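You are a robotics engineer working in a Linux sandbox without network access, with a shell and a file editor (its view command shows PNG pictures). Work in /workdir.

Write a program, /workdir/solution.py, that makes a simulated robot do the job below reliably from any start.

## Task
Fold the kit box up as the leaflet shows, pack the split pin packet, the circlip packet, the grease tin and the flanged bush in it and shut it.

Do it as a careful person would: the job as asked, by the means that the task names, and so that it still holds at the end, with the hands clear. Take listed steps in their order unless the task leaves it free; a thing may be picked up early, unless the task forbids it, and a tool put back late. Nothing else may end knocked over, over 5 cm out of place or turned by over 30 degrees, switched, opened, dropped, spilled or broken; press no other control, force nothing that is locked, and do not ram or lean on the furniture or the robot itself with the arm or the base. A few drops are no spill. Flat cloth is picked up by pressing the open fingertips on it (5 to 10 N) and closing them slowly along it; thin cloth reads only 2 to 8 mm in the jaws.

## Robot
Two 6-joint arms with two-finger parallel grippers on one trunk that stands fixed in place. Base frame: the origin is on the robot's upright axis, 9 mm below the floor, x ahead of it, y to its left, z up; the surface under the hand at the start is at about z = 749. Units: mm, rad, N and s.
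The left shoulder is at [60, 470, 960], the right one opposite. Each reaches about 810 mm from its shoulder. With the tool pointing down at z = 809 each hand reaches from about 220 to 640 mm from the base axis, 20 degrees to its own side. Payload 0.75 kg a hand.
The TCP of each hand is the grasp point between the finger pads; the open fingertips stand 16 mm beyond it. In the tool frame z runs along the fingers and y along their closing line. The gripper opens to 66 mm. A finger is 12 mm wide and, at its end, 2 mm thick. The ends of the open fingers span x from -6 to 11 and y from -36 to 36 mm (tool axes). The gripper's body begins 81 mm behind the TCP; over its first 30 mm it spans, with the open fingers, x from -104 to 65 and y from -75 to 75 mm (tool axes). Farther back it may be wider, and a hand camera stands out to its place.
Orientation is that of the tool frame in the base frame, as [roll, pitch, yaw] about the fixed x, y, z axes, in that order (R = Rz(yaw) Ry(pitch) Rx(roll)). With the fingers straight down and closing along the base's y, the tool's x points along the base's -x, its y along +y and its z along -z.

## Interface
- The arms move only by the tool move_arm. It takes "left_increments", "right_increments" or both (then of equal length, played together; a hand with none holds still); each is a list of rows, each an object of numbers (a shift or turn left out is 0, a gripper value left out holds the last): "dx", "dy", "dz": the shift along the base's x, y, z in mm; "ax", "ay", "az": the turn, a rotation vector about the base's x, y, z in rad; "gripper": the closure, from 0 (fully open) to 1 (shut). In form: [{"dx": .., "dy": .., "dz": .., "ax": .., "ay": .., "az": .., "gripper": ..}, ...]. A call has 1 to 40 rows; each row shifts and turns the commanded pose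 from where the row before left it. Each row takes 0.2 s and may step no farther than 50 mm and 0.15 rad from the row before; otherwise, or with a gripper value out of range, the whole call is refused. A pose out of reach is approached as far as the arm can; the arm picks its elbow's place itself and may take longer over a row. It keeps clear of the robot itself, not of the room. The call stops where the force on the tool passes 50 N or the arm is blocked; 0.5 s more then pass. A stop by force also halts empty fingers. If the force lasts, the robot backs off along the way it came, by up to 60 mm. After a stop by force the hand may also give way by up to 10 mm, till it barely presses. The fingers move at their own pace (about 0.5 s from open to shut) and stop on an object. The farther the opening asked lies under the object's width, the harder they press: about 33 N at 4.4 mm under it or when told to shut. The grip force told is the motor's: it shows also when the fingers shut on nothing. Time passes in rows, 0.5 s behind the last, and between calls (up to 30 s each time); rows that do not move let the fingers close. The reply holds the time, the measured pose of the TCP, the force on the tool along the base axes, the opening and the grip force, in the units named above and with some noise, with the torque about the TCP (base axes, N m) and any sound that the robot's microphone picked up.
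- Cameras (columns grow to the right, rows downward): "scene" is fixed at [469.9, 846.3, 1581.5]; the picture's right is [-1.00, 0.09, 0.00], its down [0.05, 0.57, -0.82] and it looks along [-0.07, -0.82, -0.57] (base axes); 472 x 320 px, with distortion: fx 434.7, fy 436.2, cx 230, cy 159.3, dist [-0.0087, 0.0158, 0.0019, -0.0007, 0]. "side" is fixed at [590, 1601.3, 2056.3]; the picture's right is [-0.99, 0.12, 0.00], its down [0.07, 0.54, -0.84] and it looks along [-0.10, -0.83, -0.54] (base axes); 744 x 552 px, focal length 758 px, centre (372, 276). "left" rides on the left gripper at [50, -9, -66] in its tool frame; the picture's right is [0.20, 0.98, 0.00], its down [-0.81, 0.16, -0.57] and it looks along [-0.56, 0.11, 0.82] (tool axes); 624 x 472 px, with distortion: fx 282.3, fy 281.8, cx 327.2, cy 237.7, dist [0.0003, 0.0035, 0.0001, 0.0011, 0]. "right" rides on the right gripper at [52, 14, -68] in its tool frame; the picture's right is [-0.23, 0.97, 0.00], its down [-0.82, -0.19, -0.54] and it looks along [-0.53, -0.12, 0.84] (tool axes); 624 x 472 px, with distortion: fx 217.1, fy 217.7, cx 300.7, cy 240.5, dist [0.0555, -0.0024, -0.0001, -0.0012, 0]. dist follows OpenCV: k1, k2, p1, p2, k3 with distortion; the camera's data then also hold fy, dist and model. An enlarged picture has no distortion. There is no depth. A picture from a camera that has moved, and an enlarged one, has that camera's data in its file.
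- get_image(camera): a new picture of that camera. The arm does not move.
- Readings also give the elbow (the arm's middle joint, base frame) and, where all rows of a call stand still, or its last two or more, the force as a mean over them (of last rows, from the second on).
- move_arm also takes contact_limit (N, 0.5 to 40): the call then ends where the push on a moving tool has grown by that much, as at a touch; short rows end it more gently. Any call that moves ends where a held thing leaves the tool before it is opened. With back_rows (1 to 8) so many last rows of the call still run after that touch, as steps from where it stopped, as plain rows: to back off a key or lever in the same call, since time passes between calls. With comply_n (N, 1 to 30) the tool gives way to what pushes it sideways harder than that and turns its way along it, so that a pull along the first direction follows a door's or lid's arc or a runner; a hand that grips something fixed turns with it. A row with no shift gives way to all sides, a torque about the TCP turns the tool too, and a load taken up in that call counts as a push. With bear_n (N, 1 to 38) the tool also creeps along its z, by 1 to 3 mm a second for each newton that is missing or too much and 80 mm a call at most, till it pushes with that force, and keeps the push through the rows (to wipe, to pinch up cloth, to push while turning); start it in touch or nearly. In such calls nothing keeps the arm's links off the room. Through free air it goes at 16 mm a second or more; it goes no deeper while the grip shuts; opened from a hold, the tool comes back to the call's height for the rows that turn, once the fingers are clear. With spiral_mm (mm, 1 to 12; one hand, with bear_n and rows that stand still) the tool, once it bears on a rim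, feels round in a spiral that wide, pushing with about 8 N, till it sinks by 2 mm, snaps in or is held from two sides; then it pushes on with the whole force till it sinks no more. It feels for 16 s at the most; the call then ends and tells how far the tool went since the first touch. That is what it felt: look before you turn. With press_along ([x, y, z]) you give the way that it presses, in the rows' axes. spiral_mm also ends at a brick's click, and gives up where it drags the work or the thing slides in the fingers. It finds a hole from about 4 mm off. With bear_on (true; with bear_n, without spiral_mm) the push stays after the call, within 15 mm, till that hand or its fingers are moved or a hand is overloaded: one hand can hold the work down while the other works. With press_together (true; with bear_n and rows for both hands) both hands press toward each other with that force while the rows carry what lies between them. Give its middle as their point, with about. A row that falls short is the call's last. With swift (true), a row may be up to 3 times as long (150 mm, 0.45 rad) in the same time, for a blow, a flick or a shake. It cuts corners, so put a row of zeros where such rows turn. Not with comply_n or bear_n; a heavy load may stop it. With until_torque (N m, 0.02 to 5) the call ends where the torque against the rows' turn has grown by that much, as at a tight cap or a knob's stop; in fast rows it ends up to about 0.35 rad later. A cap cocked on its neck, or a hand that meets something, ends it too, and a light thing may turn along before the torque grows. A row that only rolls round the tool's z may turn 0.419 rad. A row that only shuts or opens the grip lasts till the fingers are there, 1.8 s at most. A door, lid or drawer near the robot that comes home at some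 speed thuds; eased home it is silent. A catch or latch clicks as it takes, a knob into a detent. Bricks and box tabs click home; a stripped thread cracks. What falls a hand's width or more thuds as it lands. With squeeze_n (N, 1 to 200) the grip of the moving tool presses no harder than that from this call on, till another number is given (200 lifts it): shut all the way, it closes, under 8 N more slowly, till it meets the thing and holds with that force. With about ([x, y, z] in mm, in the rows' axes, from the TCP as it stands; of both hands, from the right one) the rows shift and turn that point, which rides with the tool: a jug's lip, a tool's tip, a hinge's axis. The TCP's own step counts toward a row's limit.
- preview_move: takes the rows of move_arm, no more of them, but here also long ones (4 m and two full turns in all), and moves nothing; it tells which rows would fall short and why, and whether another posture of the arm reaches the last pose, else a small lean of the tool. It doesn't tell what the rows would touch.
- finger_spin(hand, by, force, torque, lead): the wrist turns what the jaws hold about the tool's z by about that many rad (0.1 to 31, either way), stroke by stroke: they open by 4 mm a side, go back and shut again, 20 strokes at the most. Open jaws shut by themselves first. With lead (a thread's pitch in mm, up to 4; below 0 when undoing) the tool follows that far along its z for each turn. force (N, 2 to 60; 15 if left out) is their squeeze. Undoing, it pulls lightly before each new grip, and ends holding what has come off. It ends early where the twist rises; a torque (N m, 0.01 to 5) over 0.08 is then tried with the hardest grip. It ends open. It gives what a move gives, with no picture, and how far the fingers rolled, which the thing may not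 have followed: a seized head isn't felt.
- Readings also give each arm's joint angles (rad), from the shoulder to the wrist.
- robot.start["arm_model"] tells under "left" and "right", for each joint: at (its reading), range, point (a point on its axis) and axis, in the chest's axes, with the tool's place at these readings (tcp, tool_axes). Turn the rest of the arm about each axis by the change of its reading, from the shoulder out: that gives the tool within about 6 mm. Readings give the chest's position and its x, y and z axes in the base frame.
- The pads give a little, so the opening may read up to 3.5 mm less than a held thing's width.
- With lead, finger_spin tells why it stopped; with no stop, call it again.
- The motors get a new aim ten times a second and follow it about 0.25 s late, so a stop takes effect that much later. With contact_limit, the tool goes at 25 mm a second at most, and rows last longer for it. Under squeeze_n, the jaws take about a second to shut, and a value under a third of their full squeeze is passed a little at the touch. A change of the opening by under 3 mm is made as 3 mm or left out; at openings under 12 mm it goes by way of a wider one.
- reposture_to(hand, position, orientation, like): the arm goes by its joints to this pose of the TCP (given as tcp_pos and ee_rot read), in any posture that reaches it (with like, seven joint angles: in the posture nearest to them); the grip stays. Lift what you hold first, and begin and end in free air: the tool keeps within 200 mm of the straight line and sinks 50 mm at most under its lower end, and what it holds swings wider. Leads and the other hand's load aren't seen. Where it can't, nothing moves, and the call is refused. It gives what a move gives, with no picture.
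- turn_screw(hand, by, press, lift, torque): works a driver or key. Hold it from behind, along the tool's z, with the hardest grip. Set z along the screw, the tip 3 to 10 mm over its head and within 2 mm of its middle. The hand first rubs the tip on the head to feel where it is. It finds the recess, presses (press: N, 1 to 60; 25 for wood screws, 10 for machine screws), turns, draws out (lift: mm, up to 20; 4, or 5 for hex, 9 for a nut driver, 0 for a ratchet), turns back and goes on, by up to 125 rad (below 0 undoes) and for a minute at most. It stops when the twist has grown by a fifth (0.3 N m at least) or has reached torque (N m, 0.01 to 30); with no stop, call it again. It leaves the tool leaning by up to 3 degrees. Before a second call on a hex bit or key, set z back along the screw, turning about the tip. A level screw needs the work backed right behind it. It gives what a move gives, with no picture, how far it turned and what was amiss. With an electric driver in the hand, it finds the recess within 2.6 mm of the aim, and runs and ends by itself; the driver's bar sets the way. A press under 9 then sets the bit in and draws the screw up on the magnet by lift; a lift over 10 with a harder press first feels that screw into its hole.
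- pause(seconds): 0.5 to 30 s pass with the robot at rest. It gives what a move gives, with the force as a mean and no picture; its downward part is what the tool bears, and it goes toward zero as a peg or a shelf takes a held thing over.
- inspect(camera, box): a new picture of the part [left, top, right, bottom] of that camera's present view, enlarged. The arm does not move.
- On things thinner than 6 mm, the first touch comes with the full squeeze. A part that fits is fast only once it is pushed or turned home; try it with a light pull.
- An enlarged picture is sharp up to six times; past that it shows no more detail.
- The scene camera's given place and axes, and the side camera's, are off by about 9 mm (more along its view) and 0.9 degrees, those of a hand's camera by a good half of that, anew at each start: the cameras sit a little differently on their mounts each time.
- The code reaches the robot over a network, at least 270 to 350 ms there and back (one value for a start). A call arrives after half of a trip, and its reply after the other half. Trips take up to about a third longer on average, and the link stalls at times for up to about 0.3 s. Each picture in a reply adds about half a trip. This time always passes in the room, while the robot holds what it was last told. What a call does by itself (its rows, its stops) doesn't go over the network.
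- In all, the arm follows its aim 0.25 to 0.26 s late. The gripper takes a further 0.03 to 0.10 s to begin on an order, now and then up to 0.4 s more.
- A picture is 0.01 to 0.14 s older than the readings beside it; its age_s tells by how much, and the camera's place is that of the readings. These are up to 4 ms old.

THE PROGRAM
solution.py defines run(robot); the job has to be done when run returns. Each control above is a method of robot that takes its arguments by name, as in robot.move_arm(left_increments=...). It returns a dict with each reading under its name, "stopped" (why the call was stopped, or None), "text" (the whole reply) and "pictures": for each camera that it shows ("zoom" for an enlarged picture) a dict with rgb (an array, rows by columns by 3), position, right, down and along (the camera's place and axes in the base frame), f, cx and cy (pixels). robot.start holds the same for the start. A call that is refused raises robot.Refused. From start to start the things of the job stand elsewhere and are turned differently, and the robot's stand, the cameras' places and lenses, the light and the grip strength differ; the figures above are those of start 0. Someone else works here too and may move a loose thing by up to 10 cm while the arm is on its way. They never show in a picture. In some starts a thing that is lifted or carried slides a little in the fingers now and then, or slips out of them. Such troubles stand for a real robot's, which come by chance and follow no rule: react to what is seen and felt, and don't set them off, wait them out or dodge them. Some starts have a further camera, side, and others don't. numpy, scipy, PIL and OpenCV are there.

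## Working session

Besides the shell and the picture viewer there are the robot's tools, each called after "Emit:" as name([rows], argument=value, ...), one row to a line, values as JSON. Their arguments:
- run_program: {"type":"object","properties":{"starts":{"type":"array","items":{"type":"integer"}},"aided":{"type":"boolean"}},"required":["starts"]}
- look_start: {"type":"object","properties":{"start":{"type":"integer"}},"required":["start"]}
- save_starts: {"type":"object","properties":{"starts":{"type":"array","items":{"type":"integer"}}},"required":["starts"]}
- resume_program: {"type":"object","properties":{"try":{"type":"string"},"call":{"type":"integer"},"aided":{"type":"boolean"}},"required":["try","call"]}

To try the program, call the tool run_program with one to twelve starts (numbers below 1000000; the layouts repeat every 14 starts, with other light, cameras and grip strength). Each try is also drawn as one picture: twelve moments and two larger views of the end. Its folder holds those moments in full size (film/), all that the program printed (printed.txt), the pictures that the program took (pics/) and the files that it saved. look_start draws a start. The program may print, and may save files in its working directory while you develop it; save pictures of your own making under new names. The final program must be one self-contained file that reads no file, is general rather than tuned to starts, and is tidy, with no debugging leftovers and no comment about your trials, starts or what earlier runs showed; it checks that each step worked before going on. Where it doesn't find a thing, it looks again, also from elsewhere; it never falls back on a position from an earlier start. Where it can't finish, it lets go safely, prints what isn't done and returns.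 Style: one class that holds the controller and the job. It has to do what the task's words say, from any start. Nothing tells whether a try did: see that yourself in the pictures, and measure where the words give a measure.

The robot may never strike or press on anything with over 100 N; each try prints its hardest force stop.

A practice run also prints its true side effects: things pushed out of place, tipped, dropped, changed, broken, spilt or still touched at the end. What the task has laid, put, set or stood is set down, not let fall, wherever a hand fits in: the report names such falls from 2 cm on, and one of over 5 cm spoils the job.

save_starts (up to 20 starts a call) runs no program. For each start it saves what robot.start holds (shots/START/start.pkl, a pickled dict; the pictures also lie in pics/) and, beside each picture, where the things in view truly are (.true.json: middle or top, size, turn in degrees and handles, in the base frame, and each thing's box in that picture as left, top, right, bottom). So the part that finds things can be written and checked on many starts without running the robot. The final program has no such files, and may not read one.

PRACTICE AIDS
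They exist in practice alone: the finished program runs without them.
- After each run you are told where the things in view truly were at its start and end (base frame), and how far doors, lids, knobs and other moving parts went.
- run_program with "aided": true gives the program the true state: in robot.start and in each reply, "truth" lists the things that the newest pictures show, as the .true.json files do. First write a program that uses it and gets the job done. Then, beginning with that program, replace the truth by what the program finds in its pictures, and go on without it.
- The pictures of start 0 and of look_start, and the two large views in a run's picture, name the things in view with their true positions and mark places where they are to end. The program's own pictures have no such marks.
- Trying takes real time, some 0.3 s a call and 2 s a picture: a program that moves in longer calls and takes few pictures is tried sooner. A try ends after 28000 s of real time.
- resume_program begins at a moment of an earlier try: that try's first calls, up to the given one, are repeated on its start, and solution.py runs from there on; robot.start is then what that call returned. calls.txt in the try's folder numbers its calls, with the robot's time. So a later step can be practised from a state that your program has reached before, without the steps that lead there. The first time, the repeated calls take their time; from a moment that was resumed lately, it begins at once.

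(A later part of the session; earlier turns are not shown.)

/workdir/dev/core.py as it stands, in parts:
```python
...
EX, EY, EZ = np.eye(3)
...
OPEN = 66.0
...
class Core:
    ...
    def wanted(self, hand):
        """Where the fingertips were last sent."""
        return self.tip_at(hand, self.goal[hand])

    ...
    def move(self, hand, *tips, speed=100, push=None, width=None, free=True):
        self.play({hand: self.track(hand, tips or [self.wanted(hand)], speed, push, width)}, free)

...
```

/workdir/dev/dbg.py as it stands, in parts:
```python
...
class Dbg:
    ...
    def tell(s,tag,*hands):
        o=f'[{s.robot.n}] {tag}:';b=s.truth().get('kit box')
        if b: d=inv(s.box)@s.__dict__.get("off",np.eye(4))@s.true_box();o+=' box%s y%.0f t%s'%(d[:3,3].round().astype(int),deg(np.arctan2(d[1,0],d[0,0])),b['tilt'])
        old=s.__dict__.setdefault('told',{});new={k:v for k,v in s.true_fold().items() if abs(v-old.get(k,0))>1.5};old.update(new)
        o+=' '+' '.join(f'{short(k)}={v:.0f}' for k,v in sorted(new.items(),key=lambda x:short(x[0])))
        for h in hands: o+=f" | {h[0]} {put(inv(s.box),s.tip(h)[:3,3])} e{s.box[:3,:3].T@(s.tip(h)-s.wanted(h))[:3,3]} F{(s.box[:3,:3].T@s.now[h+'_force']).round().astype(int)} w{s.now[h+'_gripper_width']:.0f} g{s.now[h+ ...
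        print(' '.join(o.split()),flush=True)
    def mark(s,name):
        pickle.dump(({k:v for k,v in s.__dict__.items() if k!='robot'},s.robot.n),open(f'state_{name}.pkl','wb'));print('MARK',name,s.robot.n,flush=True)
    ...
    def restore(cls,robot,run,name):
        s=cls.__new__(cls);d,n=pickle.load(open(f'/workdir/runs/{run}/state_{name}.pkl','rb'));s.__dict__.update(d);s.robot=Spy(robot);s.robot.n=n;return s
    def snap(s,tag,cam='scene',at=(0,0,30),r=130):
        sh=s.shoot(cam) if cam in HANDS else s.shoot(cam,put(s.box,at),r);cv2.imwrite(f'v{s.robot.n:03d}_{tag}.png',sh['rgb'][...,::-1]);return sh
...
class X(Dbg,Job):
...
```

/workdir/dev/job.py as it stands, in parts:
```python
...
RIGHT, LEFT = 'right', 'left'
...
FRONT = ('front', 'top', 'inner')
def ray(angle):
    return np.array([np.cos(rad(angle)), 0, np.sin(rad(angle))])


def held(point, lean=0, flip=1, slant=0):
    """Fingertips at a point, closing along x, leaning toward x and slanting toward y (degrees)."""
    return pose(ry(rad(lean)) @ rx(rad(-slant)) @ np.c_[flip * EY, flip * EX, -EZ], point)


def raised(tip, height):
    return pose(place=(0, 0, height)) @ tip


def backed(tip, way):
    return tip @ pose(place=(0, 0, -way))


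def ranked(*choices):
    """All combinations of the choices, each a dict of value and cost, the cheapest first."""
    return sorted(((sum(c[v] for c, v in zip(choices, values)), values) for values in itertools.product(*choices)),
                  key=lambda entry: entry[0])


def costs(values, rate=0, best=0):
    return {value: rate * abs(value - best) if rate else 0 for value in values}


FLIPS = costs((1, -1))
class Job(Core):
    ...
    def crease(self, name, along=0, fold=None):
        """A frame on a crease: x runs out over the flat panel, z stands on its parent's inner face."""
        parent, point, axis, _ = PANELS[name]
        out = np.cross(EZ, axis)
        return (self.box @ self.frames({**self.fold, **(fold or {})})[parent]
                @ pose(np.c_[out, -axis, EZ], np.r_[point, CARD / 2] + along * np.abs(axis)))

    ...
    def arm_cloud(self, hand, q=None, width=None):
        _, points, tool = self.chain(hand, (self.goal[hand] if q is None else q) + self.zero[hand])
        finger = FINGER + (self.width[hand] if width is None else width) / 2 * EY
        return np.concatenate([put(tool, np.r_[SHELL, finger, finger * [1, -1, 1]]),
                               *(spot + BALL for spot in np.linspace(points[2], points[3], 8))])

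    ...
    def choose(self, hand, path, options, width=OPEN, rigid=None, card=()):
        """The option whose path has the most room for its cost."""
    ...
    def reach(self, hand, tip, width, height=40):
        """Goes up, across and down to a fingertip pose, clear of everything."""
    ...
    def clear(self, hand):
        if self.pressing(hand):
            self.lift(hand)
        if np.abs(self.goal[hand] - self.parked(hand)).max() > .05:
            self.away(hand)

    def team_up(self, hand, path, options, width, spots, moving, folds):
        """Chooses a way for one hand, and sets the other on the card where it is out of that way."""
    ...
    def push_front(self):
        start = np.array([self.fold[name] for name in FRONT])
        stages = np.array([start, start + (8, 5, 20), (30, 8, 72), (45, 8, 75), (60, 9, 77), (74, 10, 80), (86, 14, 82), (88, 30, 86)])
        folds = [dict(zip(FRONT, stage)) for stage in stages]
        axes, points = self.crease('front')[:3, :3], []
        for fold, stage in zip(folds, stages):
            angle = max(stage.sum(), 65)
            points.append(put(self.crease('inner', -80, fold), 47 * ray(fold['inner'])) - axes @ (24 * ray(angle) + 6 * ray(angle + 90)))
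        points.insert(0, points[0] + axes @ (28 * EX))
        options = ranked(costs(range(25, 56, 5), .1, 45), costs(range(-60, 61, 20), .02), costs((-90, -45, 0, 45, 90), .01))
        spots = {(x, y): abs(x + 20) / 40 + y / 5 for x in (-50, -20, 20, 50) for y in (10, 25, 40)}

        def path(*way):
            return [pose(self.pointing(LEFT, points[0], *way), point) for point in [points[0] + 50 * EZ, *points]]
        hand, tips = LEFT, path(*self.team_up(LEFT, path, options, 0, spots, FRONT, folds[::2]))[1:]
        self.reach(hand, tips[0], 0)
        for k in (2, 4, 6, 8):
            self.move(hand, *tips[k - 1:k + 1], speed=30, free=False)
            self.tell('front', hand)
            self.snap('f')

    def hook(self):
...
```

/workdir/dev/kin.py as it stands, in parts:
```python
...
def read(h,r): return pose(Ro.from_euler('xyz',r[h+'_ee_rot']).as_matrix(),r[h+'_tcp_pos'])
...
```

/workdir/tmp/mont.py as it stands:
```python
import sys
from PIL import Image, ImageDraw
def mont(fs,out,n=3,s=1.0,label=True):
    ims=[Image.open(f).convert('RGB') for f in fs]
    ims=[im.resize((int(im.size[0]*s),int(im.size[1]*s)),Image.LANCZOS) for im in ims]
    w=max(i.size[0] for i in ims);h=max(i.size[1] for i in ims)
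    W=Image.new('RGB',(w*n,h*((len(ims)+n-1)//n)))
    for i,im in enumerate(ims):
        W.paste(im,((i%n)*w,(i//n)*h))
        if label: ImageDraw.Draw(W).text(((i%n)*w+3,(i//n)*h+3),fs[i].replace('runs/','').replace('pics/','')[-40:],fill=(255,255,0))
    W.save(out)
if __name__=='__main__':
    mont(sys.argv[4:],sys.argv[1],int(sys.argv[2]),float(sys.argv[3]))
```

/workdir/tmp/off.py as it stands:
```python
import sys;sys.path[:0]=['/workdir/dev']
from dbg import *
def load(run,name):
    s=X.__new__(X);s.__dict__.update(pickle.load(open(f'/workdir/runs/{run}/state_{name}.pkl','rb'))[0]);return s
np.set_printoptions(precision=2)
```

```bash
cd /workdir
python3 - <<'E'
s=open('dev/job.py').read()
a=s.index("        stages = np.array([start, start + (8, 5, 20)");b=s.index("        for k in (2, 4, 6, 8):")
s=s[:a]+'''        stages = np.array([start, start + (9, 5, 20), (25, 8, 72), (40, 8, 75), (56, 9, 77), (72, 10, 80), (86, 14, 82), (88, 30, 86)])
        folds = [dict(zip(FRONT, stage)) for stage in stages]
        points = [49.2 * ray(a) + 7 * ray(b) + 24 * ray(c) - 2 * ray(c + 90) for a, b, c in stages.cumsum(1)]
        points.insert(0, points[0] + 25 * EX)
        options = ranked(FLIPS, costs((-80, -60), .1, -80), costs(range(20, 51, 5), .2, 45), costs(range(-40, 41, 10), .1))
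        spots = {(x, y): abs(x + 20) / 40 + y / 5 for x in (-50, -20, 20, 50) for y in (10, 25, 40)}

        def path(flip, along, lean, slant):
            return [self.crease('front', along) @ held(point - OPEN / 2 * ray(-lean), lean, flip, slant)
                    for point in [points[0] + 50 * EZ, *points]]
        hand, tips = LEFT, path(*self.team_up(LEFT, path, options, OPEN, spots, FRONT, folds[::2]))[1:]
        self.reach(hand, tips[0], OPEN)
'''+s[b:]
open('dev/job.py','w').write(s)
E
```

```text
(no output)
```

Emit:
resume_program(try="039_start2", call=231, aided=true)

```text
start 2: the program ran to its end; ended at 570 s after 17 calls; force stops 0; side effects: kit box inner is still touched; picture: runs/041_start2/film.png
truly, at the start (base frame, mm): kit box middle [290.0, -85.0, 749.0], turned -145.0 degrees; split pin packet middle [535.0, 150.0, 761.0], turned 52.0 degrees; kit box inside top [291.0, -86.0, 751.0], turned -145.0 degrees; circlip packet middle [494.0, 91.0, 761.0], turned -48.0 degrees; grease tin middle [477.0, 223.0, 760.0], turned 92.0 degrees; flanged bush middle [405.0, 114.0, 760.0], turned 146.0 degrees; kit box back wall middle [345.0, -164.0, 749.0], turned to -0.0 degrees (shut 90.0, open 0.0); kit box left side middle [393.0, -12.0, 749.0], turned to 0.0 degrees (shut 90.0, open 0.0); kit box left back ear middle [448.0, -91.0, 749.0], turned to 0.0 degrees (shut 90.0, open 0.0); kit box front wall middle [234.0, -6.0, 749.0], turned to -0.0 degrees (shut 90.0, open 0.0); kit box left front ear middle [337.0, 67.0, 749.0], turned to -0.0 degrees (shut 90.0, open 0.0); kit box wall top middle [218.0, 17.0, 749.0], turned to -0.0 degrees (shut 90.0, open 0.0); kit box lid middle [397.0, -238.0, 749.0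], turned to -0.0 degrees (shut 90.0, open 0.0); kit box right side middle [186.0, -157.0, 749.0], turned to 0.0 degrees (shut 90.0, open 0.0); kit box right back ear middle [242.0, -236.0, 749.0], turned to 0.0 degrees (shut 90.0, open 0.0); kit box left lid wing middle [494.0, -174.0, 749.0], turned to 0.0 degrees (shut 90.0, open 0.0)
truly, at the end (base frame, mm): kit box middle [393.0, -190.0, 749.0], turned -133.0 degrees; split pin packet middle [535.0, 150.0, 761.0], turned 52.0 degrees; kit box inside top [394.0, -191.0, 751.0], turned -133.0 degrees; circlip packet middle [494.0, 91.0, 761.0], turned -48.0 degrees; grease tin middle [477.0, 223.0, 760.0], turned 92.0 degrees; flanged bush middle [405.0, 114.0, 760.0], turned 146.0 degrees; kit box left front ear middle [397.0, -89.0, 779.0], turned to 95.6 degrees (shut 90.0, open 0.0); kit box right back ear middle [393.0, -298.0, 778.0], turned to 78.9 degrees (shut 90.0, open 0.0); kit box left side middle [465.0, -112.0, 774.0], turned to 79.6 degrees (shut 90.0, open 0.0); kit box right side middle [321.0, -268.0, 774.0], turned to 79.3 degrees (shut 90.0, open 0.0); kit box inner wall middle [348.0, -148.0, 804.0], turned to 93.0 degrees (shut 90.0, open 0.0); kit box wall top middle [330.0, -132.0, 800.0], turned to 9.8 degrees (shut 90.0, open 0.0); kit box right front ear middle [293.0, -204.0, 779.0], turned to 99.1 degrees (shut 90.0, open 0.0); kit box front wall middle [335.0, -137.0, 773.0], turned to 74.7 degrees (shut 90.0, open 0.0); kit box back wall middle [464.0, -255.0, 749.0], turned to -0.0 degrees (shut 90.0, open 0.0); kit box left back ear middle [500.0, -181.0, 778.0], turned to 80.3 degrees (shut 90.0, open 0.0)
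truly, parts that move: kit box back wall turns from 90 (shut) to 0 (open) degrees: -0 at the start, -0 to -0 on the way, -0 at the end; kit box left side turns from 90 (shut) to 0 (open) degrees: 0 at the start, 0 to 81.8 on the way, 79.6 at the end; kit box left back ear turns from 90 (shut) to 0 (open) degrees: 0 at the start, 0 to 80.3 on the way, 80.3 at the end; kit box front wall turns from 90 (shut) to 0 (open) degrees: -0 at the start, -0 to 74.7 on the way, 74.7 at the end; kit box left front ear turns from 90 (shut) to 0 (open) degrees: -0 at the start, -0 to 95.6 on the way, 95.6 at the end; kit box wall top turns from 90 (shut) to 0 (open) degrees: -0 at the start, -0 to 10.3 on the way, 9.8 at the end; kit box lid turns from 90 (shut) to 0 (open) degrees: -0 at the start, -0 to -0 on the way, -0 at the end; kit box right side turns from 90 (shut) to 0 (open) degrees: 0 at the start, 0 to 81.1 on the way, 79.3 at the end
  choose l (-1, -80, 40, 0) card 10
  choose r ((50, 25), 0, -60, 0) card 6
[238] front: box[0 0 0] y-0 t0 Rs=80 front=8 inner=59 top=4 | l [ -80.2 -110.1 54.2] e[-0.2 -2.1 -1.9] F[-1 -2 -4] w66 g0
[240] front: box[0 0 0] y-0 t0 front=20 inner=85 top=10 | l [-77.2 -81.3 77.4] e[ 2.8 -4.1 -3.3] F[-1 -7 0] w66 g0
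[242] front: box[0 0 0] y-0 t0 front=52 inner=92 | l [-77.9 -42.1 84.9] e[ 2.1 -1.9 -0.8] F[-2 -7 2] w66 g0
[244] front: box[0 0 0] y-0 t0 Lfe=95 Ls=79 Rfe=98 front=74 | l [-77.8 -19. 79.6] e[2.2 3. 9.4] F[-1 -4 6] w66 g0
MARK pushed 245
[248] look [ 398. -188.] -133: box[0 0 0] y-0 t0
ERROR RuntimeError("the right hand has no room {'thing': 29, 'platform': 1}") [('run', 6), ('hook', 344), ('choose', 111)]
```

```bash
cd /workdir && cat > tmp/a.py <<'E'
from off import *
s=load('041_start2','pushed')
c=put(inv(s.box),s.arm_cloud(L));print(c[:len(SHELL)].min(0),c[:len(SHELL)].max(0),s.goal[L])
E
python3 tmp/a.py; python3 tmp/mont.py tmp/m.png 2 1 runs/041_start2/v24[35]*.png
```

```text
[-143.8  -205.93   96.23] [ 30.2  -26.81 279.17] [-1.06  0.96  0.94  0.34  0.63  1.02]
```

View /workdir/tmp/m.png

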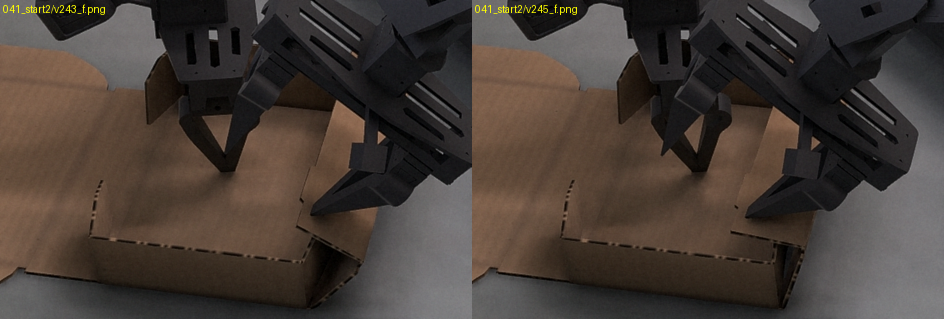

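```bash
cd /workdir && python3 - <<'E'
s=open('dev/job.py').read()
s=s.replace("options = ranked(FLIPS, costs((-80, -60), .1, -80)","options = ranked({1: 0}, costs((-80, -60), .1, -80)")
s=s.replace("+ 24 * ray(c) - 2 * ray(c + 90) for a, b, c in stages.cumsum(1)]","+ np.interp(a, (0, 86), (22, 32)) * ray(c) - 2 * ray(c + 90)\n                  for a, b, c in stages.cumsum(1)]")
s=s.replace("""        for k in (2, 4, 6, 8):
            self.move(hand, *tips[k - 1:k + 1], speed=30, free=False)
            self.tell('front', hand)
            self.snap('f')
""","""        self.move(hand, *tips[1:], speed=30, free=False)
        self.tell('front', hand)
""")
open('dev/job.py','w').write(s)
E
```

```text
(no output)
```

Emit:
resume_program(try="039_start2", call=231, aided=true)

```text
start 2: the program ran to its end; ended at 598 s after 27 calls; force stops 0; side effects: kit box front is still touched; kit box inner is still touched; picture: runs/042_start2/film.png
truly, at the start (base frame, mm): kit box middle [290.0, -85.0, 749.0], turned -145.0 degrees; split pin packet middle [535.0, 150.0, 761.0], turned 52.0 degrees; kit box inside top [291.0, -86.0, 751.0], turned -145.0 degrees; circlip packet middle [494.0, 91.0, 761.0], turned -48.0 degrees; grease tin middle [477.0, 223.0, 760.0], turned 92.0 degrees; flanged bush middle [405.0, 114.0, 760.0], turned 146.0 degrees; kit box back wall middle [345.0, -164.0, 749.0], turned to -0.0 degrees (shut 90.0, open 0.0); kit box left side middle [393.0, -12.0, 749.0], turned to 0.0 degrees (shut 90.0, open 0.0); kit box left back ear middle [448.0, -91.0, 749.0], turned to 0.0 degrees (shut 90.0, open 0.0); kit box front wall middle [234.0, -6.0, 749.0], turned to -0.0 degrees (shut 90.0, open 0.0); kit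 box left front ear middle [337.0, 67.0, 749.0], turned to -0.0 degrees (shut 90.0, open 0.0); kit box wall top middle [218.0, 17.0, 749.0], turned to -0.0 degrees (shut 90.0, open 0.0); kit box lid middle [397.0, -238.0, 749.0], turned to -0.0 degrees (shut 90.0, open 0.0); kit box right side middle [186.0, -157.0, 749.0], turned to 0.0 degrees (shut 90.0, open 0.0); kit box right back ear middle [242.0, -236.0, 749.0], turned to 0.0 degrees (shut 90.0, open 0.0); kit box left lid wing middle [494.0, -174.0, 749.0], turned to 0.0 degrees (shut 90.0, open 0.0)
truly, at the end (base frame, mm): kit box middle [396.0, -186.0, 749.0], turned -133.0 degrees; split pin packet middle [535.0, 150.0, 761.0], turned 52.0 degrees; kit box inside top [398.0, -187.0, 751.0], turned -133.0 degrees; circlip packet middle [494.0, 91.0, 761.0], turned -48.0 degrees; grease tin middle [477.0, 223.0, 760.0], turned 92.0 degrees; flanged bush middle [405.0, 114.0, 760.0], turned 146.0 degrees; kit box right front ear middle [295.0, -195.0, 777.0], turned to 89.6 degrees (shut 90.0, open 0.0); kit box wall top middle [344.0, -138.0, 802.0], turned to 16.2 degrees (shut 90.0, open 0.0); kit box inner wall middle [358.0, -150.0, 788.0], turned to 117.1 degrees (shut 90.0, open 0.0); kit box front wall middle [343.0, -137.0, 774.0], turned to 89.7 degrees (shut 90.0, open 0.0); kit box right side middle [326.0, -262.0, 774.0], turned to 84.0 degrees (shut 90.0, open 0.0); kit box right back ear middle [398.0, -292.0, 776.0], turned to 78.9 degrees (shut 90.0, open 0.0); kit box left front ear middle [396.0, -84.0, 777.0], turned to 89.6 degrees (shut 90.0, open 0.0); kit box back wall middle [467.0, -251.0, 749.0], turned to 0.0 degrees (shut 90.0, open 0.0); kit box left side middle [467.0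, -109.0, 774.0], turned to 84.0 degrees (shut 90.0, open 0.0); kit box left back ear middle [502.0, -178.0, 776.0], turned to 80.3 degrees (shut 90.0, open 0.0)
truly, parts that move: kit box back wall turns from 90 (shut) to 0 (open) degrees: -0 at the start, -0 to -0 on the way, 0 at the end; kit box left side turns from 90 (shut) to 0 (open) degrees: 0 at the start, 0 to 84 on the way, 84 at the end; kit box left back ear turns from 90 (shut) to 0 (open) degrees: 0 at the start, 0 to 80.3 on the way, 80.3 at the end; kit box front wall turns from 90 (shut) to 0 (open) degrees: -0 at the start, -0 to 91.1 on the way, 89.7 at the end; kit box left front ear turns from 90 (shut) to 0 (open) degrees: -0 at the start, -0 to 93.4 on the way, 89.6 at the end; kit box wall top turns from 90 (shut) to 0 (open) degrees: -0 at the start, -0 to 16.2 on the way, 16.2 at the end; kit box lid turns from 90 (shut) to 0 (open) degrees: -0 at the start, -0 to -0 on the way, -0 at the end; kit box right side turns from 90 (shut) to 0 (open) degrees: 0 at the start, 0 to 84 on the way, 84 at the end
  choose l (1, -80, 35, 0) limits 8
  choose r ((20, 40), 25, 60, 0) card 4
[240] front: box[0 0 0] y-0 t0 Lfe=93 Ls=78 Rfe=93 Rs=78 front=91 inner=81 top=11 | l [-79.4 -8.6 75.9] e[ 0.6 4.3 11.3] F[-2 -9 9] w66 g0
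MARK pushed 240
[243] look [ 398. -188.] -133: box[0 0 0] y-0 t0 inner=85
  choose r (-1, 55, 20) limits 3
[249] hook: box[-2 1 0] y-0 t0 Lfe=91 Ls=80 Rfe=91 Rs=80 inner=97 | r [ 53. -57.9 47.4] e[-2. -3.3 4.1] F[ 3 -2 10] w37 g0
MARK hooked 255
[257] hook: box[-3 -1 0] y1 t0 Rs=82 inner=105 top=13 | r [ 52.7 -57.9 43.2] e[-2.3 -4. 6.9] F[ 4 -1 15] w32 g0
ERROR RuntimeError('a move fell short (stopped in row 5 (right hand): the held thing left the tool; the commanded pose is now the measured one)') [('run', 6), ('hook', 354), ('move', 302), ('play', 43), ('play', 263)]
```

```bash
cd /workdir
python3 - <<'E'
s=open('dev/job.py').read()
a=s.index("        start = np.array([self.fold[name] for name in FRONT])\n        stages = np.linspace(start, (90, 90, 90), 7)")
s=s[:a]+'''        corner = 49.2 * ray(self.fold['front']) + 7 * ray(self.fold['front'] + 20)
        widths = (50, 44, 34, 0)

        def path(flip, along, slant):
            rears = [corner + 35 * ray(angle) for angle in (165, 200, 228)]
            middles = [rear + width / 2 * EX for rear, width in zip(rears, widths)] + [(-3.5, 0, 22)]
            return [self.crease('front', along) @ held(middle, 0, flip, slant) for middle in middles]
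        tips = path(*self.choose(RIGHT, path, ranked(FLIPS, costs((0, 20, 40, 60), .05), costs((-20, -10, 0, 10, 20), .2)), 50))
        self.squeeze = 200
        self.reach(RIGHT, raised(tips[0], 4), widths[0])
        self.move(RIGHT, *tips[:3], speed=15, width=widths[:3], push=(0, 0, -10))
        self.tell('hook', RIGHT)
        self.snap('h')
        self.move(LEFT, backed(raised(self.wanted(LEFT), 15), 50))
        self.clear(LEFT)
        self.mark('hooked')
        self.move(RIGHT, tips[3], speed=25, width=0)
        self.tell('hook', RIGHT)
        self.snap('h')
        self.move(RIGHT, push=(0, 0, -25))
        self.tell('hook', RIGHT)
        self.mark('squeezed')
        self.move(RIGHT, push=(0, 0, 0), free=False)
        self.move(RIGHT, width=26, free=False)
        self.snap('h')
        self.tell('hook', RIGHT)
'''
open('dev/job.py','w').write(s)
E
cat > solution.py <<'E'
import sys;sys.path[:0]=['/workdir/dev']
from dbg import *
@guarded
def run(robot):
    s=X.restore(robot,'042_start2','pushed')
    s.hook();s.mark('rolled')
E
```

```text
(no output)
```

Emit:
resume_program(try="042_start2", call=240, aided=true)

```text
start 2: the program ran to its end; ended at 568 s after 3 calls; force stops 0; side effects: kit box inner is still touched; picture: runs/043_start2/film.png
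truly, at the start (base frame, mm): kit box middle [290.0, -85.0, 749.0], turned -145.0 degrees; split pin packet middle [535.0, 150.0, 761.0], turned 52.0 degrees; kit box inside top [291.0, -86.0, 751.0], turned -145.0 degrees; circlip packet middle [494.0, 91.0, 761.0], turned -48.0 degrees; grease tin middle [477.0, 223.0, 760.0], turned 92.0 degrees; flanged bush middle [405.0, 114.0, 760.0], turned 146.0 degrees; kit box back wall middle [345.0, -164.0, 749.0], turned to -0.0 degrees (shut 90.0, open 0.0); kit box left side middle [393.0, -12.0, 749.0], turned to 0.0 degrees (shut 90.0, open 0.0); kit box left back ear middle [448.0, -91.0, 749.0], turned to 0.0 degrees (shut 90.0, open 0.0); kit box front wall middle [234.0, -6.0, 749.0], turned to -0.0 degrees (shut 90.0, open 0.0); kit box left front ear middle [337.0, 67.0, 749.0], turned to -0.0 degrees (shut 90.0, open 0.0); kit box wall top middle [218.0, 17.0, 749.0], turned to -0.0 degrees (shut 90.0, open 0.0); kit box lid middle [397.0, -238.0, 749.0], turned to -0.0 degrees (shut 90.0, open 0.0); kit box right side middle [186.0, -157.0, 749.0], turned to 0.0 degrees (shut 90.0, open 0.0); kit box right back ear middle [242.0, -236.0, 749.0], turned to 0.0 degrees (shut 90.0, open 0.0); kit box left lid wing middle [494.0, -174.0, 749.0], turned to 0.0 degrees (shut 90.0, open 0.0)
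truly, at the end (base frame, mm): kit box middle [393.0, -190.0, 749.0], turned -133.0 degrees; split pin packet middle [535.0, 150.0, 761.0], turned 52.0 degrees; kit box inside top [394.0, -191.0, 751.0], turned -133.0 degrees; circlip packet middle [494.0, 91.0, 761.0], turned -48.0 degrees; grease tin middle [477.0, 223.0, 760.0], turned 92.0 degrees; flanged bush middle [405.0, 114.0, 760.0], turned 146.0 degrees; kit box left side middle [465.0, -112.0, 774.0], turned to 79.3 degrees (shut 90.0, open 0.0); kit box left front ear middle [396.0, -88.0, 779.0], turned to 93.0 degrees (shut 90.0, open 0.0); kit box right back ear middle [393.0, -299.0, 778.0], turned to 78.9 degrees (shut 90.0, open 0.0); kit box inner wall middle [360.0, -159.0, 802.0], turned to 85.2 degrees (shut 90.0, open 0.0); kit box back wall middle [464.0, -255.0, 749.0], turned to 0.0 degrees (shut 90.0, open 0.0); kit box wall top middle [341.0, -143.0, 802.0], turned to 10.9 degrees (shut 90.0, open 0.0); kit box left back ear middle [500.0, -181.0, 778.0], turned to 80.3 degrees (shut 90.0, open 0.0); kit box right side middle [321.0, -268.0, 774.0], turned to 79.2 degrees (shut 90.0, open 0.0); kit box front wall middle [341.0, -142.0, 774.0], turned to 91.0 degrees (shut 90.0, open 0.0); kit box right front ear middle [291.0, -202.0, 779.0], turned to 92.6 degrees (shut 90.0, open 0.0)
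truly, parts that move: kit box back wall turns from 90 (shut) to 0 (open) degrees: -0 at the start, -0 to -0 on the way, 0 at the end; kit box left side turns from 90 (shut) to 0 (open) degrees: 0 at the start, 0 to 81.8 on the way, 79.3 at the end; kit box left back ear turns from 90 (shut) to 0 (open) degrees: 0 at the start, 0 to 80.3 on the way, 80.3 at the end; kit box front wall turns from 90 (shut) to 0 (open) degrees: -0 at the start, -0 to 91.1 on the way, 91 at the end; kit box left front ear turns from 90 (shut) to 0 (open) degrees: -0 at the start, -0 to 93.4 on the way, 93 at the end; kit box wall top turns from 90 (shut) to 0 (open) degrees: -0 at the start, -0 to 10.9 on the way, 10.9 at the end; kit box lid turns from 90 (shut) to 0 (open) degrees: -0 at the start, -0 to -0 on the way, -0 at the end; kit box right side turns from 90 (shut) to 0 (open) degrees: 0 at the start, 0 to 81.1 on the way, 79.2 at the end
[243] look [ 398. -188.] -133: box[0 0 0] y-0 t0 inner=85
ERROR RuntimeError("the right hand has no room {'thing': 20, 'limits': 20}") [('run', 6), ('hook', 338), ('choose', 111)]
```

```bash
cd /workdir && ls dev tmp runs && wc -l dev/*.py && cat solution.py
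```

```text
dev:
__pycache__
core.py
dbg.py
flat.py
job.py
kin.py

runs:
002_start13
003_start13
004_start8
005_start3
005_start8
006_start8
007_start2
008_start2
009_start2
010_start2
011_start2
012_start2
013_start2
014_start2
015_start2
016_start2
017_start2
018_start2
019_start2
020_start2
021_start2
022_start2
023_start2
024_start2
025_start2
026_start2
027_start2
028_start2
029_start2
030_start2
031_start2
032_start2
033_start2
034_start2
035_start2
036_start2
037_start2
038_start2
039_start2
040_start2
041_start2
042_start2
043_start2

tmp:
__pycache__
a.py
all_scene.png
all_side.png
b.py
c.py
d.py
exp1.py
exp2.py
fit3.pkl
fit8.pkl
fitall.pkl
lag.py
m.png
m2.png
mont.py
o.py
off.py
p.py
tips.py
top.py
tr.py
u.py
  561 dev/core.py
   66 dev/dbg.py
   67 dev/flat.py
  356 dev/job.py
   57 dev/kin.py
 1107 total
import sys;sys.path[:0]=['/workdir/dev']
from dbg import *
@guarded
def run(robot):
    s=X.restore(robot,'042_start2','pushed')
    s.hook();s.mark('rolled')
```

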